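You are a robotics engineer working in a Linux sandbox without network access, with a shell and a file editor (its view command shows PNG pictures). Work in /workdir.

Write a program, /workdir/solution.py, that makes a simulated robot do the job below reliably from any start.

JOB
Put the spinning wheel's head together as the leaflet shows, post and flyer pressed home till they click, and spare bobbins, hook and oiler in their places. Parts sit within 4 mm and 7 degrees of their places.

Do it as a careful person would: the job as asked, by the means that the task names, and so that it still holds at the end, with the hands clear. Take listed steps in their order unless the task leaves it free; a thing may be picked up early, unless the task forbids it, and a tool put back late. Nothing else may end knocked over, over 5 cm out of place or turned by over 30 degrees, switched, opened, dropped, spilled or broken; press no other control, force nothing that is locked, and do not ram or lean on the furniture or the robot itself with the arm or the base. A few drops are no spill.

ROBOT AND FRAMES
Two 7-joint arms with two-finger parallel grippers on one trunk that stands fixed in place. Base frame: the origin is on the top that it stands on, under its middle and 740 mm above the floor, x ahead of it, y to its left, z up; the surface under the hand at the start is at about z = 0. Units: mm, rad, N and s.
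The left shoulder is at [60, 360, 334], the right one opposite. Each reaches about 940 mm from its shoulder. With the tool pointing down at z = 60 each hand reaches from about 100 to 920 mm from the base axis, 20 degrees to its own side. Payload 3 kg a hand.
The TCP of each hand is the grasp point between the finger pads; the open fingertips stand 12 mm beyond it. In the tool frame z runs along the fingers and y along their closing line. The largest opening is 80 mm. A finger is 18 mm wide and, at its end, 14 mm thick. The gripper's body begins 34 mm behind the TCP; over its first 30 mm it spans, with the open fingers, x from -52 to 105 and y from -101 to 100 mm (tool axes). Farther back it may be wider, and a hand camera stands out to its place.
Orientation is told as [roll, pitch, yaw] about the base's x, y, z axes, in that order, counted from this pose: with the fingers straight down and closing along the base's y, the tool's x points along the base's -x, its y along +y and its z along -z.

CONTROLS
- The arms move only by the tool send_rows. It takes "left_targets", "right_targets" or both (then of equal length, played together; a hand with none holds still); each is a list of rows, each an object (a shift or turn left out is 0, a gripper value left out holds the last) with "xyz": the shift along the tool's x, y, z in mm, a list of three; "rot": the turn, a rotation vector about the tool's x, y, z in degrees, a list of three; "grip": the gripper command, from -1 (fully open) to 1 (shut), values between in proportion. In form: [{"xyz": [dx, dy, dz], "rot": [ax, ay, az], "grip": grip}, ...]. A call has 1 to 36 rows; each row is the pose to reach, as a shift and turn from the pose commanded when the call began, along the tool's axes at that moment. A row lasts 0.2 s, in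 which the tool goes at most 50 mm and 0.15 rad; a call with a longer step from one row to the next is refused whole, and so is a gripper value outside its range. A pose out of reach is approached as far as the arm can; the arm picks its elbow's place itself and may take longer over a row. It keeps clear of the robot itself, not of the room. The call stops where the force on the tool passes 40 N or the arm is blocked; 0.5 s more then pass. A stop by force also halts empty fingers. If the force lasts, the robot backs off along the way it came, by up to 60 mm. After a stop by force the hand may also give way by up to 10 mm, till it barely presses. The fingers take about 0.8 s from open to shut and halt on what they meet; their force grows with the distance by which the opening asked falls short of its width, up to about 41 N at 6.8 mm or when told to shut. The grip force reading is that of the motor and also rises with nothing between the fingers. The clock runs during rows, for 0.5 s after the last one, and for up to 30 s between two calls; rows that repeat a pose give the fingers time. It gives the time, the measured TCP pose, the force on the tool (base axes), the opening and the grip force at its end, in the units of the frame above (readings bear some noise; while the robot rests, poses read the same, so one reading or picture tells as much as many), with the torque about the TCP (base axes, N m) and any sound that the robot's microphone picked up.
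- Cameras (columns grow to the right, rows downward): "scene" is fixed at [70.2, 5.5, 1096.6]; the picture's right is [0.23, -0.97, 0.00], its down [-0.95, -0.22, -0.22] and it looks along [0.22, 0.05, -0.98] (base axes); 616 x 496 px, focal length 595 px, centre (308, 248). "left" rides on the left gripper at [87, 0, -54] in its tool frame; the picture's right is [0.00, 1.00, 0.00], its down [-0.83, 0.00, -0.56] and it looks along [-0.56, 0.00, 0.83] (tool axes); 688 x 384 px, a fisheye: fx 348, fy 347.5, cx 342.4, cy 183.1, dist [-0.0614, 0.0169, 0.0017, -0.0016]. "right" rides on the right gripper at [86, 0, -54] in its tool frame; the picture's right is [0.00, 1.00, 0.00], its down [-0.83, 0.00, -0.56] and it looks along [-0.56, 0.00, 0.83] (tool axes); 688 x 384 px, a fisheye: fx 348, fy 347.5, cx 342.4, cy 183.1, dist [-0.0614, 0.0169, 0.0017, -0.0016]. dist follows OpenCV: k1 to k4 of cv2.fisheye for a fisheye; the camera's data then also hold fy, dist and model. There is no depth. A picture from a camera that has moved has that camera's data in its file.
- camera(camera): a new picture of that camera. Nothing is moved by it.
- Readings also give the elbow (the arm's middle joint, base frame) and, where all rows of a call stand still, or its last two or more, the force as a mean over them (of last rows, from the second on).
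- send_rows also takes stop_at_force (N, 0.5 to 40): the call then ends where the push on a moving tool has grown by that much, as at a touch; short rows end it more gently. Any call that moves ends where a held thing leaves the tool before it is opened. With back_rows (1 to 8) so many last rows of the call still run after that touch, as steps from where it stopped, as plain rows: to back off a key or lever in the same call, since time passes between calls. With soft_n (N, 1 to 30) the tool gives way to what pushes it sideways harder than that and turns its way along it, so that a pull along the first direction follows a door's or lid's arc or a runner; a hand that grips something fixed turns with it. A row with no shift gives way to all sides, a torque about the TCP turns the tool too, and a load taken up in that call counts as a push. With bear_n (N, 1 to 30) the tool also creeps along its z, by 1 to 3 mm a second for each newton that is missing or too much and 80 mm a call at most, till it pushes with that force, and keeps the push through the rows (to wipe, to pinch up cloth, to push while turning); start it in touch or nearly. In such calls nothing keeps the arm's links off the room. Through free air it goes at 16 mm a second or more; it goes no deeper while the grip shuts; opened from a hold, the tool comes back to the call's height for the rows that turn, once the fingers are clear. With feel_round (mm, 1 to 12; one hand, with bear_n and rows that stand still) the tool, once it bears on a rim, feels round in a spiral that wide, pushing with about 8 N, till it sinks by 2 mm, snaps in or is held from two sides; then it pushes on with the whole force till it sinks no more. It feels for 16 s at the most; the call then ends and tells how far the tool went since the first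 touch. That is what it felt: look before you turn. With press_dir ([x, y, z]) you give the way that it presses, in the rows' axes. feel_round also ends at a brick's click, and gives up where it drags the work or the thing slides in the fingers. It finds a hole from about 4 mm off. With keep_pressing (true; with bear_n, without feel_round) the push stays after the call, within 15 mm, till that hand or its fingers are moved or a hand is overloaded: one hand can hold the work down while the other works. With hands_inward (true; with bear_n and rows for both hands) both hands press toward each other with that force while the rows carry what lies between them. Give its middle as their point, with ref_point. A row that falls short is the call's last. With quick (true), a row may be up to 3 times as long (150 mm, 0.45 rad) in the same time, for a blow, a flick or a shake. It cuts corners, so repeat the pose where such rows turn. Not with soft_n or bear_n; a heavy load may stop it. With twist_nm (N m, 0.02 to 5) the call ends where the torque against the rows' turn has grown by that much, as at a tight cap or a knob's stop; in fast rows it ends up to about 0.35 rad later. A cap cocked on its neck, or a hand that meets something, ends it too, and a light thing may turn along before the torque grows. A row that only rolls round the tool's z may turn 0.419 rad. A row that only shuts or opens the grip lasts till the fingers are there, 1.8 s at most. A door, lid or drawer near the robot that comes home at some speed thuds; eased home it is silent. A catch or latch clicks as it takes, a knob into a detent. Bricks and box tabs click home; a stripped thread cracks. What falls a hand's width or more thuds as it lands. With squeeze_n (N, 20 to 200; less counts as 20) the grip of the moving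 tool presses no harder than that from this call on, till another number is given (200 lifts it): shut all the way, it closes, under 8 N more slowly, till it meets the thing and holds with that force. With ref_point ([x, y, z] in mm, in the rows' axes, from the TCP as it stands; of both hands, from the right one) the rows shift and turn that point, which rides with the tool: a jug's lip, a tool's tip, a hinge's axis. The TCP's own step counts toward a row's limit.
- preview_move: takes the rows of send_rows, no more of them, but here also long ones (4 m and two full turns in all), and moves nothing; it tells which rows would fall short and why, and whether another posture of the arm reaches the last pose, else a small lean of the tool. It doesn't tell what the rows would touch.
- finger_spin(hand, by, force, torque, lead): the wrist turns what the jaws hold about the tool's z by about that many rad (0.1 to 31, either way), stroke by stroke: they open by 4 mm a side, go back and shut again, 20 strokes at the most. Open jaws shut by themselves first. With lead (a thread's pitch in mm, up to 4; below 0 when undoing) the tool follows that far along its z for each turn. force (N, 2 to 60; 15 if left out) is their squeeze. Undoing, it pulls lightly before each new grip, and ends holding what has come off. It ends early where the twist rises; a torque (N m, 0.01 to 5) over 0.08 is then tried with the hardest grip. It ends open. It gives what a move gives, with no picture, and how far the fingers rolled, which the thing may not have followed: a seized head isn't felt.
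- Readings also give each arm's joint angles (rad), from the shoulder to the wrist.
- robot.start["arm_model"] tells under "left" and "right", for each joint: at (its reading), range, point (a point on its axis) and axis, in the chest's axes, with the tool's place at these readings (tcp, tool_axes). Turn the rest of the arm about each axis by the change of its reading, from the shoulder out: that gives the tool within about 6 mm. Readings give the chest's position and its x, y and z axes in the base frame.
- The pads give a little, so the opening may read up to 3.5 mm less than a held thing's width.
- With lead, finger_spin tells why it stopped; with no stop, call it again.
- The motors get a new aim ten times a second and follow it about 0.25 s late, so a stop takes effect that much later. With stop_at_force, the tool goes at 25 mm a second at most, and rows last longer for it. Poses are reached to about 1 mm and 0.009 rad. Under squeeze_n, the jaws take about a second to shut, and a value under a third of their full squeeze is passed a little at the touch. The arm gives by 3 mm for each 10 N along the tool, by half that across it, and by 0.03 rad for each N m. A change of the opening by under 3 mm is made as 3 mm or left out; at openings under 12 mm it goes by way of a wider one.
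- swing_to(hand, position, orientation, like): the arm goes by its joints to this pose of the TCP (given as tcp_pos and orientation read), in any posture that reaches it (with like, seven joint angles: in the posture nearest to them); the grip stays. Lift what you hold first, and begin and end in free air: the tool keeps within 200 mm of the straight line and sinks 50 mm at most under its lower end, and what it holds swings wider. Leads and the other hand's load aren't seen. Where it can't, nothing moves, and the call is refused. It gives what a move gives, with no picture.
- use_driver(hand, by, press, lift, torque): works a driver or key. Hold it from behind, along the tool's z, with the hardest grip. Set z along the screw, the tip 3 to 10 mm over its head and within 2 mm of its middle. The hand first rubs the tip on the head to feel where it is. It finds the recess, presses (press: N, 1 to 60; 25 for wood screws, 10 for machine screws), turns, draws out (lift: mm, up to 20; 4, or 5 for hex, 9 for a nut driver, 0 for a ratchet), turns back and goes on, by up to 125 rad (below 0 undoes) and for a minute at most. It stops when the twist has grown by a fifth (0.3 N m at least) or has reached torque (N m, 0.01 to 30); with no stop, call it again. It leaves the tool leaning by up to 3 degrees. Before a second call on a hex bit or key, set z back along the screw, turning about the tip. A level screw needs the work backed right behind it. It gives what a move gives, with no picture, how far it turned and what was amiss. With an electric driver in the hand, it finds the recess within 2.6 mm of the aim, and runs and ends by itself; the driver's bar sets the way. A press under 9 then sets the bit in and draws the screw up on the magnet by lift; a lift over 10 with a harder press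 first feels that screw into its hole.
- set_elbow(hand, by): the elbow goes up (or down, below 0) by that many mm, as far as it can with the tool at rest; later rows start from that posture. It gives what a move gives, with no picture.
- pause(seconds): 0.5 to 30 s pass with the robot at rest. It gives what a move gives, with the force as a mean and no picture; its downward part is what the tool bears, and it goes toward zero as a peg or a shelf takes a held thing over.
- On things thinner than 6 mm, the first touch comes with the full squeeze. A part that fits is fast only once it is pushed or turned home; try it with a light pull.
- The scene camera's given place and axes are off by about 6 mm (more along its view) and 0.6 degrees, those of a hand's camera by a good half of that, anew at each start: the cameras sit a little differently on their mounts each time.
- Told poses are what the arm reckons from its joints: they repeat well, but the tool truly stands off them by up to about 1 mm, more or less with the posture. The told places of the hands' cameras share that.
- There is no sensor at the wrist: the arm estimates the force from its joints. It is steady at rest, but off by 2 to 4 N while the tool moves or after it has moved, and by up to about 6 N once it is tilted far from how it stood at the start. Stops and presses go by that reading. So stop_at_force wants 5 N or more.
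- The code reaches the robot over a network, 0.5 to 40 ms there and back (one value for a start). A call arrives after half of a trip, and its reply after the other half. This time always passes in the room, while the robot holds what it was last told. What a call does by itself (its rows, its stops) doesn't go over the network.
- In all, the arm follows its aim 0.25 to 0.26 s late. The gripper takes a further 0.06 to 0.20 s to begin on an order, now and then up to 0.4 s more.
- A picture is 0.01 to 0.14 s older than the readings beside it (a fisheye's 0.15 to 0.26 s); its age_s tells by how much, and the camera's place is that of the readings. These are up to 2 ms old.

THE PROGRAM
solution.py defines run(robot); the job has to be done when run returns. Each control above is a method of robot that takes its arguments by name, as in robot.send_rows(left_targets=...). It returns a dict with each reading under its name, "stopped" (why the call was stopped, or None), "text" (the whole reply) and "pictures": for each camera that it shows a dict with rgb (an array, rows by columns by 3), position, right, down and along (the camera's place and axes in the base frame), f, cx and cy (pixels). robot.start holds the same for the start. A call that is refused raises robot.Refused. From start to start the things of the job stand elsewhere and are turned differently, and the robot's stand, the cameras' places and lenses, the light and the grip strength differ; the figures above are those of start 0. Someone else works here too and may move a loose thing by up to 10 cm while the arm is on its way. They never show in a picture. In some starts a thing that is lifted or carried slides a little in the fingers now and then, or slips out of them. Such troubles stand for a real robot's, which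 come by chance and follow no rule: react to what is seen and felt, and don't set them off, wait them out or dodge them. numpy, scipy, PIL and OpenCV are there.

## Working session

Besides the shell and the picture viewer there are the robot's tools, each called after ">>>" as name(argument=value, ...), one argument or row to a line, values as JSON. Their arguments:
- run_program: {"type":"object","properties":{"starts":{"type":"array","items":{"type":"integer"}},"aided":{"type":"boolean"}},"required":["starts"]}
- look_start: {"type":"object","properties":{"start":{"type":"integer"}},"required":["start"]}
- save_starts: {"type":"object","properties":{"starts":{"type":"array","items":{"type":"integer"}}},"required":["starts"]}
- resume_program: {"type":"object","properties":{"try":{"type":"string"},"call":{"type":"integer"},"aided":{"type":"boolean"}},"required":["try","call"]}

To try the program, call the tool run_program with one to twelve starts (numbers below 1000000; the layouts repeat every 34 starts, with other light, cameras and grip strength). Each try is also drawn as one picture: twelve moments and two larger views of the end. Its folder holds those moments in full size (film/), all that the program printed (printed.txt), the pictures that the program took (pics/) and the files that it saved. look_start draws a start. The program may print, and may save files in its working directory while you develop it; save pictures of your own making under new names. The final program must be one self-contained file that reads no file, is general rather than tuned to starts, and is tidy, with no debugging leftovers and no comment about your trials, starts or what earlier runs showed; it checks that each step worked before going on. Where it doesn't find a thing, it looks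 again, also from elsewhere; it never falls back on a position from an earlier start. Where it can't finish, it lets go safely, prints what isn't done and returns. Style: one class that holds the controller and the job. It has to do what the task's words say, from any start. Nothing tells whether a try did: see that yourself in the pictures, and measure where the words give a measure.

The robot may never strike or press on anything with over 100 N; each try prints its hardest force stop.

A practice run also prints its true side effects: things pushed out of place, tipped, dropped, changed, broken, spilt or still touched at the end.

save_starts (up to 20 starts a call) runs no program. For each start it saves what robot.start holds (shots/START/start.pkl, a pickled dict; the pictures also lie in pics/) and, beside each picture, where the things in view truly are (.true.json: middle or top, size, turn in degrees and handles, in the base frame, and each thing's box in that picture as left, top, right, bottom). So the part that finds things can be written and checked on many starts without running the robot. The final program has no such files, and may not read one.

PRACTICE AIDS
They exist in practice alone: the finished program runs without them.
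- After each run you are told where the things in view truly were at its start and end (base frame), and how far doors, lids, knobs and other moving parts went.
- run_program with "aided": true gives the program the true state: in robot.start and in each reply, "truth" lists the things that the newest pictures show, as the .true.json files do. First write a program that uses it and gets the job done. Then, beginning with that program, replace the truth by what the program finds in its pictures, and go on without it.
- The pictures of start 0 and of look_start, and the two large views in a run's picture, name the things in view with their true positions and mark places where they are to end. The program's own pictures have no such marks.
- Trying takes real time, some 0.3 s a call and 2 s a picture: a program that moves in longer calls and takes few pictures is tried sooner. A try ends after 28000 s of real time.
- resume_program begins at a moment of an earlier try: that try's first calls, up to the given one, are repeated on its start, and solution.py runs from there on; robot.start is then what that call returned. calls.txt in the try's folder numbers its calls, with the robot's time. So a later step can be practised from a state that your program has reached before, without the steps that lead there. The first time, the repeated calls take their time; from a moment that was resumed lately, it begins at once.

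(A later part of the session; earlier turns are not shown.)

```bash
cd /workdir/my/src; cat 3_vision.py 4_arm.py
```

```text
# ---------------------------------------------------------------- pictures

Outline = namedtuple('Outline', 'points outward along run weight')

# A tint is the logarithm of green over red and of blue over green, less that of the table.
# Each stuff has a range from matt to shiny, and a tolerance.
TABLE_TINT = -0.46, -0.87
TINTS = {'table': ((-0.04, -0.25), (0.03, 0.1), 0.03), 'beech': ((0.11, 0.2), (0.2, 0.4), 0.035),
         'mahogany': ((-0.35, 0.05), (-0.08, 0.6), 0.06), 'red': ((-1.3, 0.65), (-0.55, 0.45), 0.13),
         'green': ((1.05, -0.2), (0.7, 0.1), 0.13), 'blue': ((0.45, 0.75), (0.7, 1.05), 0.08),
         'yellow': ((0.12, -0.4), (0.21, -0.05), 0.045), 'brass': ((0.02, -0.3), (0.2, 0.0), 0.05),
         'steel': ((0.22, 0.45), (0.42, 0.8), 0.06), 'black': ((0.15, 0.35), (0.3, 0.7), 0.06),
         'paper': ((0.35, 0.68), (0.42, 0.83), 0.06)}


def sought(names, model, pose, sigma, axes, hand=None):
    """A model to be matched, and how many mm and degrees it may be off along some axes; if held, in the tool's frame."""
    return SimpleNamespace(names=names, model=model, pose=pose, hand=hand, axes=axes, sigma=np.r_[sigma[:3], np.radians(sigma[3:])])


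def read_picture(picture):
    """A picture with its lens and its told pose."""
    left, _, right = np.linalg.svd(np.array([picture['right'], picture['down'], picture['along']], float).T)
    told = shift(*picture['position'])
    told[:3, :3] = left @ right
    return SimpleNamespace(
        rgb=picture['rgb'], image=cv2.GaussianBlur(picture['rgb'].astype(np.float32), (0, 0), 0.7), told=told,
        focal=np.array([picture['f'], picture.get('fy', picture['f'])]),
        centre=np.array([picture['cx'], picture['cy']], float),
        lens=np.array(picture['dist']) if picture.get('model') == 'fisheye' else None)


def tints(rgb):
    return np.diff(np.log(cv2.GaussianBlur(rgb.astype(np.float32), (0, 0), 1.0) + 8), axis=2)


def table_tint(rgb):
    """The tint of the table, which is the most common one near its usual value."""
    values, tint = tints(rgb)[::4, ::4].reshape(-1, 2), np.array(TABLE_TINT)
    for width in (0.07, 0.05, 0.04, 0.03, 0.03, 0.03):
        weights = np.exp(-0.5 * np.sum(((values - tint) / (width, 3 * width)) ** 2, 1)) + 1e-9
        tint = np.average(values, 0, weights)
    return tint.astype(np.float32)


def likeness(tint, stuff):
    """From 0 to 1, how much tints look like a stuff."""
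    matt, shiny, tolerance = TINTS[stuff]
    scale = np.float32([tolerance, 3 * tolerance])
    off, way = (tint - np.float32(matt)) / scale, np.float32(np.subtract(shiny, matt)) / scale
    off = off - np.clip(off @ way / (way @ way), 0, 1)[..., None] * way
    return np.exp(-0.5 * np.sum(off * off, -1))


def bend(lens, theta):
    t2 = theta * theta
    return theta * (1 + t2 * (lens[0] + t2 * (lens[1] + t2 * (lens[2] + t2 * lens[3]))))


def project(view, seen):
    """Pixels of points that are given in the camera's axes."""
    r = np.hypot(seen[..., 0], seen[..., 1]) + 1e-9
    if view.lens is None:
        scale = 1 / np.maximum(seen[..., 2], 1e-3)
    else:
        scale = bend(view.lens, np.minimum(np.arctan2(r, seen[..., 2]), 1.4)) / r
    return seen[..., :2] * scale[..., None] * view.focal + view.centre


def in_picture(view, pixels, border=3):
    rows, columns = view.image.shape[:2]
    inside = (pixels > border).all(-1) & (pixels[..., 0] < columns - 1 - border) & (pixels[..., 1] < rows - 1 - border)
    if view.lens is not None:
        inside &= np.linalg.norm(pixels - view.centre, axis=-1) < 345 - border
    return inside


def sample(image, pixels):
    """Values of an image at any array of pixel positions."""
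    flat = pixels.reshape(-1, 2).astype(np.float32)
    padded = np.zeros(((len(flat) // 1024 + 1) * 1024, 2), np.float32)
    padded[:len(flat)] = flat
    values = cv2.remap(image, padded.reshape(-1, 1024, 2), None, cv2.INTER_LINEAR, borderMode=cv2.BORDER_REPLICATE)
    return values.reshape(len(padded), -1)[:len(flat)].reshape(pixels.shape[:-1] + image.shape[2:])


def perimeter(half, is_round, corner, step):
    """Runs of points and outward normals round a circle or a rectangle."""
    def arc(centre, radius, start, sweep):
        count = max(int(radius * sweep / step), 4)
        a = start + (np.arange(count) + 0.5) * sweep / count
        normals = np.c_[np.cos(a), np.sin(a), np.zeros(count)]
        return centre + radius * normals, normals

    if is_round:
        return [arc(np.zeros(3), half[0], 0, 2 * np.pi)]
    runs = []
    for quarter, (normal, side) in enumerate(((X, Y), (Y, -X), (-X, -Y), (-Y, X))):
        reach, length = np.abs(normal[:2]) @ half[:2], np.abs(side[:2]) @ half[:2] - max(corner, 1)
        s = np.linspace(-length, length, max(int(2 * length / step), 3))[:, None]
        runs.append((normal * reach + s * side, np.tile(normal, (len(s), 1))))
        if corner:
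            runs.append(arc(normal * (reach - corner) + side * length, corner, quarter * np.pi / 2, np.pi / 2))
    return runs


def outline(model, eye, step):
    """Points along the edges that a model shows to an eye, both in the model's frame."""
    runs = []

    def edge(at, e, points, first, second, fillet, is_hole=False):
        along = np.cross(first, second)
        sight = e - points
        facing = (np.sum(first * sight, 1) > 0).astype(int) + (np.sum(second * sight, 1) > 0)
        outward = unit(np.cross(along, sight))
        outward *= np.where(np.sum(outward * (first + second), 1) < 0, -1, 1)[:, None]
        bulge = np.where((facing == 2)[:, None], unit(first + second), outward)
        weight = np.where(facing == 0, 0, np.where((facing == 1) | is_hole, 1, 0.4))
        if is_hole:
            weight = weight * (e[2] > 0)
        keep(at, points + fillet * (bulge - first - second), outward, along, weight)

    def keep(at, points, outward, along, weight):
        runs.append((carry(at, points), outward @ at[:3, :3].T, along @ at[:3, :3].T,
                     np.full(len(points), len(runs)), weight))

    for s in model.solids:
        e = spot(inverse(s.pose), eye)
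        for end in (-1, 1):
            half = np.array([s.top, s.top]) if s.round and end > 0 else s.half
            for points, normals in perimeter(half, s.round, s.corner, step):
                edge(s.pose, e, points + end * s.half[2] * Z, np.tile(end * Z, (len(points), 1)), normals, s.fillet)
        length = max(s.half[2] - s.fillet - 0.5, 0.5)
        z = np.linspace(-length, length, max(int(2 * length / step), 3))[:, None]
        ones = np.ones_like(z)
        if s.round:
            slope, middle = (s.top - s.half[0]) / (2 * s.half[2]), (s.top + s.half[0]) / 2
            ratio = (middle + slope * e[2]) / max(np.hypot(e[0], e[1]), 1e-6)
            for a in np.arctan2(e[1], e[0]) + np.array([-1, 1]) * np.arccos(ratio) if abs(ratio) < 1 else ():
                radial = np.array([np.cos(a), np.sin(a), 0])
                keep(s.pose, (middle + slope * z) * radial + z * Z, ones * unit(radial - slope * Z),
                     ones * unit(Z + slope * radial), ones[:, 0])
        elif not s.corner:
            for a, b in ((1, 1), (1, -1), (-1, 1), (-1, -1)):
                edge(s.pose, e, s.half * (a, b, 0) + z * Z, ones * a * X, ones * b * Y, s.fillet)
    for rim in model.rims:
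        e = spot(inverse(rim.pose), eye)
        for points, normals in perimeter(rim.half, rim.round, 0, step):
            edge(rim.pose, e, points, np.tile(Z, (len(points), 1)), -normals, 0, True)
    whole = Outline(*(np.concatenate(column) for column in zip(*runs)))
    return Outline(*(column[whole.weight > 0] for column in whole))


def drawn(view, seen, outward, along):
    """Pixels and unit normals of an outline that is given in the camera's axes."""
    pixels = project(view, seen)
    tangent = project(view, seen + 0.1 * along) - pixels
    normals = unit(np.stack([tangent[..., 1], -tangent[..., 0]], -1))
    side = np.sum(normals * (project(view, seen + 0.1 * outward) - pixels), -1)
    return pixels, normals * np.where(side < 0, -1, 1)[..., None]


def edge_profiles(view, pixels, normals, run, reach):
    """Contrast across each outline point, every half pixel; a change of hue counts more than one of light."""
    offsets = np.arange(-reach - 1.5, reach + 1.6, 0.5)
    colours = sample(view.image, pixels[:, None] + offsets[:, None] * normals[:, None])
    total, count = colours.copy(), np.ones((len(run), 1, 1), np.float32)
    for k in (1, 2, 3):
        linked = ((run[k:] == run[:-k]) & (np.linalg.norm(pixels[k:] - pixels[:-k], axis=1) < 3 * k))[:, None, None]
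        total[k:] += linked * colours[:-k]
        total[:-k] += linked * colours[k:]
        count[k:] += linked
        count[:-k] += linked
    colours = total / count
    change, mean = (colours[:, 4:] - colours[:, :-4]), colours.mean(1, keepdims=True)
    light = np.sum(change * unit(mean), -1)
    hue = np.maximum(np.sum(change ** 2, -1) - light ** 2, 0)
    return offsets[2:-2], np.sqrt(light ** 2 + 5 * hue) / (np.linalg.norm(mean, axis=-1) + 40)


def nearest_edges(view, pixels, normals, run, reach):
    """How far along its normal each outline point is from an edge in the picture, and how clear that edge is."""
    offsets, contrast = edge_profiles(view, pixels, normals, run, reach)
    before, here, after = contrast[:, :-2], contrast[:, 1:-1], contrast[:, 2:]
    offsets = offsets[1:-1]
    clear = np.where((here >= before) & (here > after), here ** 2 / (here ** 2 + 0.07 ** 2), 0)
    best = np.argmax(clear * np.exp(-0.7 * (offsets / reach) ** 2), 1)
    rows = np.arange(len(best))
    a, b, c = before[rows, best], here[rows, best], after[rows, best]
    return offsets[best] + 0.25 * (a - c) / np.minimum(a - 2 * b + c, -1e-6) * (clear[rows, best] > 0), clear[rows, best]


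def silhouettes(view, eye, placed):
    """The pixels that some solids cover, each list of them at its pose."""
    mask = np.zeros(view.image.shape[:2], np.uint8)
    for T, solids in placed:
        for s in solids:
            ring = np.vstack([points for points, _ in perimeter(s.half, s.round, 0, s.half[:2].max() / 4)])
            seen = carry(inverse(eye) @ T @ s.pose, np.vstack([ring + z * s.half[2] * Z for z in np.linspace(-1, 1, 5)]))
            seen = seen[seen[:, 2] > 0.2 * np.linalg.norm(seen, axis=1)]
            if len(seen):
                cv2.fillConvexPoly(mask, cv2.convexHull(project(view, seen).round().astype(np.int32)), 1)
    return cv2.dilate(mask, np.ones((3, 3))) > 0


def template(model, T, cell):
    """Points just within a resting model and just beside it, by stuff and height; those beside it weigh against."""
    solids = pack([(T, model.solids)])
    reach = np.abs(solids.axes) @ solids.half[..., None]
    low, high = (solids.centre - reach[..., 0]).min(0), (solids.centre + reach[..., 0]).max(0)
    flat = np.stack(np.meshgrid(*(np.arange(low[i] - 4 * cell, high[i] + 4 * cell, cell / 2) for i in (0, 1))), -1).reshape(-1, 2)
    heights = np.arange(high[2] - 3, 0, -max(high[2] / 7, 8)) if high[2] > 8 else [high[2] / 2]
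    stuffs = np.array([s.stuff for s in model.solids])
    layers, covered = [], np.zeros(len(flat), bool)
    for z in heights:
        gaps = distances(solids, np.c_[flat, np.full(len(flat), z)])
        for stuff in np.unique(stuffs):
            gap = gaps[:, stuffs == stuff].min(1)
            within, beside = (gap < 0.5) & ~covered, (gap > 0.7 * cell) & (gap < 3 * cell) & ~covered
            if within.any() and beside.any():
                share = np.sqrt(within.sum())
                weights = share * (within / within.sum() - beside / beside.sum())
                layers.append((stuff, z, flat[within | beside], weights[within | beside]))
        covered |= gaps.min(1) < -3
    total = sum(weights[weights > 0].sum() for *_, weights in layers)
    return [(stuff, z, points, weights / total) for stuff, z, points, weights in layers]


def chart(area, cell):
    """The x and y of a grid over an area."""
    return np.dstack(np.meshgrid(*(np.arange(*span, cell, dtype=np.float32) for span in area), indexing='ij'))


def around(points, margin):
    """The area about some points."""
    return tuple(zip(points.min(0)[:2] - margin - 20, points.max(0)[:2] + margin + 20))
# ---------------------------------------------------------------- the arms

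HANDS = 'left', 'right'
POINTING_DOWN = np.diag([-1.0, 1.0, -1.0])
CAMERA_MOUNT = frame((86.6, 0, -53.9), (-0.5624, 0, 0.8269), Y)

# Link lengths (along, offset, twist in quarter turns) and how each arm counts its joints.
LINKS = (0, 0, 0), (0, 0, -1), (0, 316, 1), (82.5, 0, 1), (-82.5, 384, -1), (0, 0, 1), (88, 207, 1)
JOINT_SIGN = {'left': np.array([-1, 1, -1, -1, -1, -1, -1.0]), 'right': np.array([1, 1, 1, -1, 1, -1, 1.0])}
JOINT_ZERO = np.array([0, 0, 0, 0, 0, np.pi, np.pi])

# Balls (link, x, y, z, radius) that cover an arm from the shoulder to the wrist.
ARM_BALLS = np.array([
    (0, 0, -65, 0, 60), (0, 0, -25, -60, 60), (0, 0, 0, -120, 60), (0, 0, 0, -170, 60),
    (1, 0, 0, 25, 58), (1, 0, 0, 70, 58), (1, 0, -65, 30, 58), (1, 0, -120, 0, 58), (1, 0, -170, 0, 58),
    (2, 0, 0, -110, 60), (2, 20, 10, -60, 56), (2, 82, 55, 0, 56), (2, 82, 20, 0, 56),
    (3, 0, 0, 20, 56), (3, 0, 0, 55, 56), (3, -45, 35, 25, 56), (3, -82, 70, 0, 58), (3, -82, 110, 0, 58),
    (4, 0, 0, -225, 58), (4, 0, 45, -180, 48), (4, 0, 80, -135, 34), (4, 0, 85, -95, 36), (4, 0, 85, -55, 40),
    (4, 0, 75, 0, 54), (4, 0, 45, 0, 54),
    (5, 0, 0, 0, 52), (5, 45, 10, 0, 52), (5, 88, 35, 0, 48), (5, 88, -10, 0, 48),
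    (6, 0, 0, -160, 47), (6, 0, 0, -135, 47),
    (6, 40, 40, -128, 24), (6, 40, -40, -128, 24), (6, -40, 40, -128, 24), (6, -40, -40, -128, 24)], float)
ARM_LINK = ARM_BALLS[:, 0].astype(int)

HAND_BODY = [box((-21, 21), (-103, 103), (-110, -34), 'robot'), box((-54, -21), (-15, 15), (-82, -43), 'black')]
HAND_BALLS = np.array(
    [(x, y, -40, 6) for x in (-15, 15) for y in np.linspace(-97, 97, 19)]
    + [(x, y, z, 7) for x in (-15, 15) for y in (-96, 96) for z in (-54, -70)]
    + [(0, y, z, r) for y in np.linspace(-80, 80, 9) for z, r in ((-55, 22), (-88, 27))]
    + [(x, y, z, 5) for x in (-49, -34) for y in (-10, 10) for z in (-48, -62, -77)] + [(-40, 0, -60, 16)]
    + [(x, y, z, 4.5) for x, z in ((75.5, -62.5), (84, -57), (92.5, -52), (98, -59.5), (103, -67.5)) for y in (-10, 0, 10)]
    + [(89, 0, -69, 16), (68, 0, -79, 9), (50, 0, -86, 9), (32, 0, -92, 12)], float)

HAND_HULL = np.array([(0, y, -70, 42) for y in (-68, -23, 23, 68)] + [(0, y, -8, 24) for y in (-40, 0, 40)]
                     + [(94, 0, -65, 24), (-36, 0, -62, 26)], float)

# The table, the wall behind it, the camera's mast and the arms' feet.
ROOM = ([box((-70, 800), (-3000, 3000), (-100, 0), 'table'), box((745, 900), (-3000, 3000), (-100, 2000), 'wall'),
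         rod(0, 75, 50, 'robot'), box((-110, 78), (-30, 30), (70, 105), 'robot'),
         rod(0, 900, 20, 'robot', at=shift(z=95) @ turn(Y, -12))]
        + [rod(0, 300, 60, 'robot', at=shift(60, y)) for y in (-360, 360)]
        + [rod(0, 130, 76, 'robot', at=shift(60, y)) for y in (-360, 360)]
        + [box((-98, 60), (y - 97, y + 97), (0, 110), 'robot') for y in (-360, 360)])
TRUNK = pack([(np.eye(4), ROOM[2:])])


def finger_balls(width):
    section = (3.2, 9, 3), (7, 9, 3), (11, 9, 3), (3.2, 2, 3), (11, 2, 3), (3.2, -4, 3), (11, -4, 3), \
        (14, -11, 4.5), (18, -18, 5), (20, -27, 6.5)
    return np.array([(x * (max(r + 5, 9.2) - r), side * (width / 2 + y), z, r)
                     for side in (-1, 1) for x in (-1, 0, 1) for y, z, r in section])


def finger_solids(width):
    solids = []
    for side in (np.eye(4), turn(Z, 180)):
        at = side @ shift(y=width / 2)
        solids += [box((-9, 9), (0, 9), (-6, 12), 'black', at=at), box((-9, 9), (9, 14), (-6, 12), 'robot', at=at),
                   box((-11, 11), (-6, 6), (-12, 10), 'robot', at=at @ shift(0, 15, -11) @ turn(X, 32)),
                   box((-11, 11), (12, 27), (-36, -17), 'robot', at=at)]
    return solids


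def link_poses(arm, joints):
    """The poses (n, 7, 4, 4) of an arm's links; the last is the tool's."""
    q = np.atleast_2d(joints) * arm.sign + JOINT_ZERO
    cos, sin = np.cos(q)[..., None], np.sin(q)[..., None]
    x, y, z, p = (np.tile(v, (len(q), 1)) for v in (X, Y, Z, arm.shoulder))
    poses = np.zeros((len(q), 7, 4, 4))
    poses[..., 3, 3] = 1
    for i, (along, offset, quarter) in enumerate(LINKS):
        if quarter:
            y, z = quarter * z, -quarter * y
        p = p + along * x + offset * z
        x, y = cos[:, i] * x + sin[:, i] * y, cos[:, i] * y - sin[:, i] * x
        poses[:, i, :3] = np.stack([x, y, z, p], -1)
    return poses


def postures(arm, tools, count=72):
    """All joint sets (n, k, 7) that reach the tool poses, and each one's room to its limits."""
    def dot(a, b):
        return np.sum(a * b, -1)

    last = np.linspace(arm.low[6], arm.high[6], count + 2)[1:-1] * arm.sign[6] + JOINT_ZERO[6]
    tx, ty, tz, tp = (tools[:, None, :3, i] for i in range(4))
    x6 = np.cos(last)[:, None] * tx - np.sin(last)[:, None] * ty
    wrist = tp - 207 * tz - 88 * x6 - arm.shoulder
    a, b = 384 * 316 - 82.5 ** 2, 82.5 * 700
    sets = []
    with np.errstate(invalid='ignore'):
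        q4 = -np.arctan2(b, a) - np.arccos((dot(wrist, wrist) - 316 ** 2 - 384 ** 2 - 2 * 82.5 ** 2) / (2 * np.hypot(a, b)))
        c4, s4 = np.cos(q4)[..., None], np.sin(q4)[..., None]
        across, along = 316 * s4 + 82.5 * c4 - 82.5, 316 * c4 - 82.5 * s4 + 384
        wx, wy = dot(wrist, x6), dot(wrist, -tz)
        for wrist_side in (1, -1):
            q6 = np.arctan2(wx, wy) + wrist_side * np.arccos(along[..., 0] / np.hypot(wx, wy))
            c6, s6 = np.cos(q6)[..., None], np.sin(q6)[..., None]
            y4, x5 = s6 * x6 - c6 * tz, c6 * x6 + s6 * tz
            x4 = (wrist - along * y4) / across
            q5 = np.arctan2(-dot(x5, np.cross(x4, y4)), dot(x5, x4))
            x3, z3 = c4 * x4 - s4 * y4, s4 * x4 + c4 * y4
            for lean in (1, -1):
                q2, q1 = lean * np.arccos(z3[..., 2]), np.arctan2(lean * z3[..., 1], lean * z3[..., 0])
                ahead = x3[..., 0] * np.cos(q1) + x3[..., 1] * np.sin(q1)
                q3 = np.arctan2(x3[..., 1] * np.cos(q1) - x3[..., 0] * np.sin(q1), ahead * np.cos(q2) - x3[..., 2] * np.sin(q2))
                sets.append(np.stack([q1, q2, q3, q4, q5, q6, np.broadcast_to(last, q1.shape)], -1))
    middle = (arm.low + arm.high) / 2
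    joints = ((np.concatenate(sets, 1) - JOINT_ZERO) * arm.sign - middle + np.pi) % (2 * np.pi) - np.pi + middle
    room = np.minimum(joints - arm.low, arm.high - joints).min(-1)
    return joints, np.nan_to_num(room, nan=-1.0)


def strain(arm, joints):
    """How awkward postures are: near a limit, stretched out, or with the elbow far round."""
    room = np.minimum(joints - arm.low, arm.high - joints)
    return (np.sum(np.maximum(0.45 - room, 0) ** 2, -1) * 12 + 6 * np.maximum(1.2 - joints[..., 3], 0) ** 2
            + 0.15 * joints[..., 2] ** 2 + 0.12 * joints[..., 4] ** 2 + 0.1 * joints[..., 0] ** 2)


def follow(arm, joints, tools):
    """The joint sets by which an arm runs through tool poses with least motion, or None."""
    q, path = np.array(joints, float), []
    for goal in tools:
        for _ in range(8):
            links = link_poses(arm, q)[0]
            error = np.r_[goal[:3, 3] - links[6, :3, 3],
                          300 * Rotation.from_matrix(goal[:3, :3] @ links[6, :3, :3].T).as_rotvec()]
            if np.abs(error).max() < 0.3:
                break
            axes = links[:, :3, 2] * arm.sign[:, None]
            J = np.c_[np.cross(axes, links[6, :3, 3] - links[:, :3, 3]), 300 * axes].T
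            q = q + np.clip(J.T @ np.linalg.solve(J @ J.T + 25 * np.eye(6), error), -0.3, 0.3)
        else:
            return None
        path.append(q)


def relax(arm, joints):
    """The least awkward posture near the given one that holds the tool in the same pose."""
    tool = link_poses(arm, joints)[:, 6]
    q, room = (a[0] for a in postures(arm, tool, 500))
    near = (room > 0.02) & (np.abs(q - joints).max(1) < 0.3)
    return q[near][np.argmin(strain(arm, q[near]))] if near.any() else joints


def arm_balls(links):
    """Centres (n, m, 3) of an arm's balls, from its link poses."""
    at = links[:, ARM_LINK]
    return np.einsum('nmij,mj->nmi', at[..., :3, :3], ARM_BALLS[:, 1:4]) + at[..., :3, 3]


def ball_gaps(centres, radii, others, other_radii):
    """Least gap between two sets of balls, for each of n postures."""
    apart = np.linalg.norm(centres[:, :, None] - others[:, None], axis=-1)
    return (apart - radii[:, None] - other_radii).min((1, 2))


def subdivide(poses, step=15.0, degrees=5.0):
    """Poses in short steps along straight lines through the given ones, the first left out."""
    fine = []
    for A, B in zip(poses, poses[1:]):
        change = untwist(inverse(A) @ B)
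        count = int(max(np.linalg.norm(change[:3]) / step, np.degrees(np.linalg.norm(change[3:])) / degrees)) + 1
        fine += [A @ twist(change * (i + 1) / count) for i in range(count)]
    return fine
```

```bash
cd /workdir/my/src; cat 5_job.py 6_see.py
```

```text
# ---------------------------------------------------------------- the job

MOUNT_SIGMA = np.array([3, 3, 3, 0.006, 0.006, 0.006])
TOOL_SIGMA = np.array([0.4, 0.4, 0.4, 0.0008, 0.0008, 0.0008])
TABLE = (0, 730), (-1000, 1200)
SWEEP = (('left', 700, 180), ('left', 350, 180), ('left', 100, 0), ('left', 520, 0),
         ('right', -420, 180), ('right', -60, 180), ('right', -250, 0))
SEEN, SURE = 0.3, 0.3
PROBES = [[(0, 0)], [(0, 0)], 1.3 * ANY_ROLL[::4, :2, 0], 2.6 * ANY_ROLL[::2, :2, 0]]
RESTING = np.array([0.0, -0.5, -1.2, 2.05, -0.5, 1.4, -0.8])
TIGHTEST_ELBOW = 3.0
JOINT_WEIGHT = np.array([1.0, 1.0, 0.8, 0.8, 0.4, 0.4, 0.25])

Station = namedtuple('Station', 'arm path joints cost index')


class Setback(Exception):
    """A step could not be planned, or did not work."""


class Job:
    def __init__(self, robot):
        self.robot = robot
        self.random = np.random.default_rng(0)
        self.mount = {camera: np.eye(4) for camera in HANDS + ('scene',)}
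        self.table_tint = {}
        self.at = {}
        self.on = {}
        self.clicked = False
        self.lost_at = np.array([350.0, 0, 0])
        self.keep_out = []
        self.top = TABLE
        self.arms = {}
        for hand in HANDS:
            model = robot.start['arm_model'][hand]
            low, high = np.array(model['range']).T
            high[3] = min(high[3], TIGHTEST_ELBOW)
            self.arms[hand] = SimpleNamespace(
                hand=hand, sign=JOINT_SIGN[hand], low=low, high=high, aim=None, load=None, hold=None, grip=None, way_out=[],
                shoulder=np.add(model['point'][0], robot.start['chest position']))
        self.note(robot.start)

    # ------------------------------------------------------------ the controls

    def note(self, reply):
        """Take over the readings of a reply."""
        self.reply = reply
        self.clicked |= any(sound in str(reply.get('heard')) for sound in ('snap', 'click'))
        for hand, arm in self.arms.items():
            arm.tool = shift(*reply[hand + '_tcp_pos'])
            arm.tool[:3, :3] = Rotation.from_euler('xyz', reply[hand + '_orientation']).as_matrix() @ POINTING_DOWN
            arm.joints = np.array(reply[hand + '_joint angles'])
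            arm.width = reply[hand + '_gripper_width']
            arm.force = np.array(reply.get(hand + '_mean force', reply[hand + '_wrist_force']))
            if arm.aim is None:
                arm.aim = arm.tool

    def other(self, arm):
        return self.arms[HANDS[arm.hand == 'left']]

    def send(self, arm, poses, step=30.0, **options):
        """Run the tool along straight lines through the poses; tell why it stopped early, if it did."""
        poses = subdivide([arm.aim] + list(poses), step, 7.0)
        for i in range(0, len(poses), 35):
            changes = [untwist(inverse(arm.aim) @ T) for T in poses[i:i + 35]]
            rows = [{'xyz': c[:3].tolist(), 'rot': np.degrees(c[3:]).tolist()} for c in changes + changes[-1:]]
            self.note(self.robot.send_rows(**{arm.hand + '_targets': rows}, **options))
            arm.aim = poses[i:i + 35][-1]
            if self.reply['stopped'] or np.linalg.norm(spot(arm.aim) - spot(arm.tool)) > 8:
                arm.aim = arm.tool
                return self.reply['stopped'] or 'fell short'
        return None

    def jaws(self, arm, width, **options):
        self.note(self.robot.send_rows(**{arm.hand + '_targets': [{'grip': 1 - width / 40}] * 2}, **options))

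    def swing(self, arm, joints, halvings=2):
        """Go to a posture by the joints; a refused swing is tried in halves."""
        tool = link_poses(arm, joints)[0, 6]
        try:
            self.note(self.robot.swing_to(
                hand=arm.hand, position=spot(tool).tolist(), like=joints.tolist(),
                orientation=Rotation.from_matrix(tool[:3, :3] @ POINTING_DOWN).as_euler('xyz').tolist()))
        except self.robot.Refused:
            if not halvings:
                raise
            self.swing(arm, (arm.joints + joints) / 2, halvings - 1)
            self.swing(arm, joints, halvings - 1)
        arm.aim = arm.tool
        if self.reply['stopped'] or np.linalg.norm(spot(tool) - spot(arm.tool)) > 8:
            raise Setback(f'the {arm.hand} arm was stopped on its way')

    # ------------------------------------------------------------ keeping clear

    def obstacles(self, without=()):
        things = [(T, MODELS[name].solids) for name, T in self.at.items() if name not in without]
        return pack([(np.eye(4), ROOM + self.keep_out)] + things)

    def tool_balls(self, width, load=None, grip=None):
        """Balls in the tool's frame that cover the hand and what it holds."""
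        balls = [HAND_BALLS, finger_balls(width)]
        if load:
            held = fill(MODELS[load].solids, 9)
            balls.append(np.c_[carry(grip, held[:, :3]), held[:, 3]])
        return np.vstack(balls)

    def hull(self, links, extra=np.zeros((0, 4))):
        """Coarse balls of a whole arm with its hand: centres for each posture, and radii."""
        hand = np.vstack([HAND_HULL, extra])
        return np.concatenate([arm_balls(links), carry(links[:, 6], hand[:, :3])], 1), np.r_[ARM_BALLS[:, 4], hand[:, 3]]

    def arm_gaps(self, arm, links, solids, partner=None, extra=np.zeros((0, 4))):
        """Least gap of an arm's links to the things, to itself and to the other arm in the postures `partner`."""
        centres, radii = self.hull(links, extra)
        link = np.r_[ARM_LINK, np.full(len(radii) - len(ARM_LINK), 7)]
        moving, upper, lower = (link > 1) & (link < 7), link < 3, link > 4
        gaps = np.minimum(clearance(solids, centres[:, moving], radii[moving]),
                          ball_gaps(centres[:, upper], radii[upper], centres[:, lower], radii[lower]))
        hand = np.vstack([HAND_BALLS[::2], finger_balls(30)[::7]])
        gaps = np.minimum(gaps, clearance(TRUNK, carry(links[:, 6], hand[:, :3]), hand[:, 3], 62) - 22)
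        gaps = np.minimum(gaps, clearance(TRUNK, centres[:, moving & lower], radii[moving & lower], 52) - 12)
        forearm = (link == 4) & (np.r_[ARM_BALLS[:, 3], np.zeros(len(radii) - len(ARM_LINK))] < -100)
        gaps = np.minimum(gaps, 15 + ball_gaps(centres[:, forearm], radii[forearm], centres[:, link == 7], radii[link == 7]))
        if partner is not None:
            for others in self.hull(link_poses(self.other(arm), partner))[0]:
                gaps = np.minimum(gaps, ball_gaps(centres, radii, others[None], radii[:len(others)]) - 20)
        return gaps

    def stations(self, arm, paths, costs, balls, solids, margin=2.0, partner=RESTING):
        """The clear and reachable ones among tool paths (n, k, 4, 4), each with a posture to begin in, the best first."""
        costs = np.array(costs, float)
        for k in reversed(range(paths.shape[1])):
            live = np.flatnonzero(np.isfinite(costs))
            gap = clearance(solids, carry(paths[live, k], balls[:, :3]), balls[:, 3], margin + 10)
            costs[live] += np.where(gap > margin, 3 / paths.shape[1] * (1 - (gap - margin) / 10) ** 2, np.inf)
        for k in {0, paths.shape[1] - 1}:
            live = np.flatnonzero(np.isfinite(costs))
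            q, room = postures(arm, paths[live, k], 36)
            costs[live] += 0.15 * np.where(room > 0.04, strain(arm, q), np.inf).min(1)
        live, middle, rated = np.flatnonzero(np.isfinite(costs)), (2 * paths.shape[1]) // 3, []
        q, room = postures(arm, paths[live, middle])
        awkward = np.where(room > 0.06, strain(arm, q), np.inf)
        for _ in range(4 if len(paths) > 100 else 8):
            rows = np.flatnonzero(np.isfinite(awkward).any(1))
            if not len(rows):
                break
            index = np.argmin(awkward[rows], 1)
            trial = q[rows, index]
            gap = self.arm_gaps(arm, link_poses(arm, trial), solids, partner)
            rating = (costs[live[rows]] + awkward[rows, index] + 2 * (1 - gap / 40) ** 2
                      + 0.2 * np.linalg.norm((trial - arm.joints) * JOINT_WEIGHT, axis=1))
            rated += [(rating[i], live[rows[i]], trial[i]) for i in np.flatnonzero(gap > 7)]
            awkward[rows] = np.where(np.abs(q[rows] - trial[:, None]).max(-1) < 0.3, np.inf, awkward[rows])
        done = set()
        for cost, i, joints in sorted(rated, key=lambda r: r[0])[:30]:
            joints = None if i in done else self.lead_in(arm, paths[i], middle, joints, solids, partner)
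            if joints is not None:
                done.add(i)
                yield Station(arm, paths[i], joints, cost, i)

    def lead_in(self, arm, path, middle, joints, solids, partner):
        """The posture at a path's first pose from which the arm runs clear along it, by way of the given posture."""
        for q in (relax(arm, joints), joints):
            ways = [follow(arm, q, [part[0]] + subdivide(part, 25)) for part in (path[middle:], path[middle::-1])]
            if all(way is not None for way in ways):
                way = np.vstack(ways)
                if np.minimum(way - arm.low, arm.high - way).min() > 0.04:
                    if self.arm_gaps(arm, link_poses(arm, way), solids, partner).min() > 5:
                        return way[-1]
        return None

    def route(self, arm, goal, partner):
        """Postures that lead clear of everything from where the arm is to the goal, or None."""
        solids, balls = self.obstacles(), self.tool_balls(arm.width, arm.load, arm.grip)
        extra = balls[len(HAND_BALLS) + len(finger_balls(0)):][::6] + (0, 0, 0, 8)
        ends = link_poses(arm, [arm.joints, goal])[:, 6]

        def measure(joints):
            links = link_poses(arm, joints)
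            centres = carry(links[:, 6], balls[:, :3])
            gap = np.minimum(clearance(solids, centres, balls[:, 3], 30), self.arm_gaps(arm, links, solids, partner, extra))
            return gap, (centres[..., 2] - balls[:, 3]).min(1), links[:, 6]

        end_gap, end_height, _ = measure([arm.joints, goal])

        def free(joints):
            gap, height, tools = measure(joints)
            away = np.linalg.norm(spot(tools)[:, None] - spot(ends), axis=-1)
            needed = np.minimum((end_gap - 2 + 0.1 * away).min(1), 25)
            return (gap > needed) & (height > np.minimum((end_height - 10 + 0.25 * away).min(1), 140))

        def joined(a, b):
            count = int(np.sum(np.abs(b - a) * JOINT_WEIGHT) * 16) + 3
            between_them = np.linspace(a, b, count)[1:-1]
            return all(free(between_them[i::4]).all() for i in (2, 0, 1, 3) if i < len(between_them))

        nodes = [arm.joints, goal, RESTING]
        for q, tool in zip(nodes[:2], ends):
            for rise in (shift(z=240) @ tool, shift(z=120) @ tool @ shift(z=-120)):
                way = follow(arm, q, subdivide([tool, rise], 60))
                nodes += [] if way is None else list(way)
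        blocked, open_edges = set(), set()
        for attempt in range(6):
            if attempt:
                pairs = np.array(nodes)[self.random.integers(min(len(nodes), 12), size=(2, 70))]
                share = self.random.random((70, 1))
                nodes += list(pairs[0] * share + pairs[1] * (1 - share) + self.random.normal(0, 0.15 + 0.12 * attempt, (70, 7)))
            fresh = np.clip(nodes[2:], arm.low + 0.06, arm.high - 0.06)
            nodes = nodes[:2] + list(fresh[free(fresh)])
            points = np.array(nodes) * JOINT_WEIGHT
            for _ in range(60):
                lengths = np.linalg.norm(points[:, None] - points, axis=-1) ** 1.15 + 0.6
                for a, b in blocked:
                    lengths[a, b] = lengths[b, a] = 0
                before = dijkstra(lengths, indices=1, return_predecessors=True)[1]
                if before[0] < 0:
                    break
                chain = [0]
                while chain[-1] != 1:
                    chain.append(before[chain[-1]])
                for edge in zip(chain, chain[1:]):
                    if edge not in open_edges:
                        (open_edges if joined(nodes[edge[0]], nodes[edge[1]]) else blocked).add(edge)
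                        if edge in blocked:
                            break
                else:
                    return [nodes[i] for i in chain[1:]]
        return None

    def travel(self, arm, way):
        """Swing through postures, in pieces that each keep the tool near a straight line."""
        for goal in way:
            start = arm.joints
            for count in range(1, 9):
                tips = spot(link_poses(arm, np.linspace(start, goal, 4 * count + 1))[:, 6])
                pieces = np.array([tips[4 * i:4 * i + 5] for i in range(count)])
                chords = np.linspace(pieces[:, 0], pieces[:, 4], 5, axis=1)
                sinks = pieces[:, [0, 4], 2].min(1) - pieces[..., 2].min(1)
                if np.linalg.norm(pieces - chords, axis=-1).max() < 110 and sinks.max() < 30:
                    break
            for joints in np.linspace(start, goal, count + 1)[1:]:
                self.swing(arm, joints)

    def park(self, arm):
        if np.abs(arm.joints - RESTING).max() > 0.25:
            way = self.route(arm, RESTING, self.other(arm).joints)
            if way is None:
                raise Setback(f'the {arm.hand} arm has no clear way back')
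            self.travel(arm, way)

    def go(self, station, beside=False):
        """Bring an arm to the start of a station; the other arm makes room unless it works beside it."""
        arm, other = station.arm, self.other(station.arm)
        if not beside:
            way = np.vstack([np.linspace(arm.joints, station.joints, 8), follow(arm, station.joints, station.path)])
            if ball_gaps(*self.hull(link_poses(arm, way)), *self.hull(link_poses(other, other.joints))).min() < 90:
                self.park(other)
        way = self.route(arm, station.joints, other.joints)
        try:
            self.travel(arm, way or [])
        except self.robot.Refused:
            return False
        return way is not None

    def reach(self, stations, beside=False):
        """Go to the first of the stations that there is a way to."""
        for _, station in zip(range(4), stations):
            if self.go(station, beside):
                return station
        raise Setback('there is no clear way there')
    # ------------------------------------------------------------ seeing

    def snap(self, camera):
        """Take a picture, and keep with it how the hands stood."""
        view = read_picture(self.robot.camera(camera=camera)['pictures'][camera])
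        view.camera, view.tint = camera, tints(view.rgb)
        if camera not in self.table_tint:
            self.table_tint[camera] = table_tint(view.rgb)
        if camera in HANDS:
            self.arms[camera].tool = view.told @ inverse(CAMERA_MOUNT)
        view.tools = {hand: arm.tool for hand, arm in self.arms.items()}
        view.holds = {hand: (arm.width, arm.load, arm.grip) for hand, arm in self.arms.items()}
        view.links = {hand: link_poses(arm, arm.joints) for hand, arm in self.arms.items()}
        return view

    def bodies(self, view, without=()):
        """The solids that may hide something in a view, in lists with their poses."""
        placed = [(np.eye(4), ROOM[2:])] + [(T, MODELS[name].solids) for name, T in self.at.items() if name not in without]
        for hand, (width, load, grip) in view.holds.items():
            if 'fingers' not in without:
                placed.append((view.tools[hand], HAND_BODY + finger_solids(width + 1)))
            if load and load not in without:
                placed.append((view.tools[hand] @ grip, MODELS[load].solids))
            if hand != view.camera:
                placed += [(shift(*c), [rod(-r, r, r, 'robot')]) for c, r in zip(arm_balls(view.links[hand])[0], ARM_BALLS[:, 4])]
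        return placed

    def viewpoints(self, arms, points, distance, without=(), unlike=(), facing=None, partner=RESTING, beside=None):
        """Stations from which a hand's camera sees the points, from another side than the views `unlike`."""
        middle = points.mean(0)
        sides = [Z] + [spot(turn(Z, a + e) @ turn(Y, e), Z) for e in (20, 38, 56) for a in range(0, 360, 30)]
        eyes = np.array([frame(middle + d * side, -side, X + 0.01 * Y) @ turn(Z, roll) @ turn(X, -3)
                         for d in (distance, 1.3 * distance) for side in sides for roll in range(0, 360, 45)])
        tools = eyes @ inverse(CAMERA_MOUNT)
        lean = angle(tools[:, :3, 2], -Z)
        eyes, tools, lean = eyes[lean < 62], tools[lean < 62], lean[lean < 62]
        sight = spot(eyes) - middle
        costs = (lean / 60) ** 2 + 3 * (np.linalg.norm(sight, axis=1) / distance - 1)
        costs += 1.5 * (angle(sight, Z if facing is None else facing) / 60) ** 2
        for view in unlike:
            costs += 3 * np.maximum(1 - angle(sight, spot(view.told) - middle) / 45, 0)
            costs += 1.5 * np.maximum(1 - angle(tools[:, :3, 0], view.tools['left' if view.camera == 'scene' else view.camera][:3, 0]) / 100, 0)
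        seen = carry(inverse(eyes), points)
        across, down = (np.degrees(np.arctan2(seen[..., i], seen[..., 2])) for i in (0, 1))
        costs += 8 * np.mean((np.abs(across) > 48) | (down < -26) | (down > 15), 1)
        covers = self.obstacles(without) if beside is None else pack([(beside.tool, HAND_BODY + finger_solids(beside.width))])
        places, index = np.unique(spot(eyes).round(), axis=0, return_inverse=True)
        costs += 8 * np.array([hidden(covers, eye, points, 6).mean() for eye in places])[index.ravel()]
        return merge(*(self.stations(arm, tools[:, None], costs, self.tool_balls(arm.width, arm.load, arm.grip),
                                     self.obstacles(), 25, partner) for arm in arms), key=lambda station: station.cost)

    def eye(self, view):
        return view.told @ self.mount[view.camera]

    def traced(self, view, eye, model, T, blockers, spacing=1.5):
        """The visible outline of a model at a pose: points in the camera's axes, pixels, normals, runs, weights."""
        to_camera = inverse(eye) @ T
        origin = spot(inverse(to_camera))
        middle = np.mean([s.pose[:3, 3] for s in model.solids], 0)
        line = outline(model, origin, spacing * np.linalg.norm(origin - middle) / view.focal[0])
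        seen = carry(to_camera, line.points)
        pixels, normals = drawn(view, seen, line.outward @ to_camera[:3, :3].T, line.along @ to_camera[:3, :3].T)
        keep = in_picture(view, pixels) & (seen[:, 2] > 10)
        keep[keep] = ~hidden(pack([(np.eye(4), model.solids)]), origin, line.points[keep], 2.5)
        keep[keep] = ~hidden(blockers, eye[:3, 3], carry(T, line.points[keep]), 2.5)
        return SimpleNamespace(points=line.points[keep], seen=seen[keep], pixels=pixels[keep], normals=normals[keep],
                               outward=line.outward[keep], along=line.along[keep], run=line.run[keep], weight=line.weight[keep])

    def fit(self, items, views, reaches=(5, 3, 2, 1.5), calibrate=False):
        """Move the items until their outlines lie on the edges in the views."""
        cameras = sorted({view.camera for view in views}) if calibrate else []
        sigma = [item.sigma for item in items] + [MOUNT_SIGMA] * len(cameras) + [TOOL_SIGMA * (len(views) > 1)] * len(views)
        sigma = np.maximum(np.concatenate(sigma), 1e-6)
        state = np.zeros(len(sigma))
        state[6 * len(items):6 * (len(items) + len(cameras))] = np.ravel([untwist(self.mount[c]) for c in cameras])
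        starts = [item.pose for item in items]
        for reach in reaches:
            rows, misses, weights, owners = [], [], [], []
            self.dbg = []
            for v, view in enumerate(views):
                wobble = 6 * (len(items) + len(cameras) + v)
                for i, item in enumerate(items):
                    rides = item.hand == view.camera
                    eye = self.eye(view) @ (np.eye(4) if rides else twist(state[wobble:wobble + 6]))
                    holder = view.tools[item.hand] if item.hand else np.eye(4)
                    line = self.traced(view, eye, item.model, holder @ item.pose, pack(self.bodies(view, item.names)))
                    if len(line.run) < 8:
                        continue
                    miss, clear = nearest_edges(view, line.pixels, line.normals, line.run, reach)
                    slope = np.stack([np.sum((project(view, line.seen + 0.1 * a) - line.pixels) * line.normals, 1)
                                      for a in (X, Y, Z)], 1) / 0.1
                    J = np.zeros((len(miss), len(state)))
                    to_axes = inverse(holder @ item.axes) @ eye
                    push = slope @ to_axes[:3, :3].T
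                    J[:, 6 * i:6 * i + 6] = np.c_[push, np.cross(carry(to_axes, line.seen), push)]
                    by_camera = -np.c_[slope, np.cross(line.seen, slope)]
                    if not rides:
                        J[:, wobble:wobble + 6] = by_camera
                    if calibrate:
                        k = 6 * (len(items) + cameras.index(view.camera))
                        J[:, k:k + 6] = by_camera
                    rows.append(J)
                    misses.append(miss)
                    weights.append(np.c_[line.weight, clear])
                    owners.append(np.full(len(miss), i))
                    self.dbg.append((v, i, line, miss, clear, slope))
            if not rows:
                for item in items:
                    item.support, item.count, item.spread = 0.0, 0, item.sigma
                return
            J, miss, weight, owner = (np.concatenate(a) for a in (rows, misses, weights, owners))
            change = np.zeros(len(state))
            for scale in (0.8 * reach, 0.5 * reach, 0.35 * reach, 0.3 * reach):
                w = 0.25 * weight.prod(1) / (1 + ((miss - J @ change) / scale) ** 2) ** 2
                normal = (J.T * w) @ J + np.diag(sigma ** -2)
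                change = np.linalg.solve(normal, (J.T * w) @ miss - state / sigma ** 2)
            state += change
            for i, item in enumerate(items):
                item.pose = item.axes @ twist(state[6 * i:6 * i + 6]) @ inverse(item.axes) @ starts[i]
            for c, camera in enumerate(cameras):
                self.mount[camera] = twist(state[6 * (len(items) + c):][:6])
        spread = np.sqrt(np.diag(np.linalg.inv(normal)))
        on_edge = weight.prod(1) * (np.abs(miss - J @ change) < 1.0)
        for i, item in enumerate(items):
            item.count = weight[owner == i, 0].sum()
            item.support = on_edge[owner == i].sum() / max(item.count, 1)
            item.spread = spread[6 * i:6 * i + 6]
        self.dbg_state = state
        self.dbg_spread = spread
```

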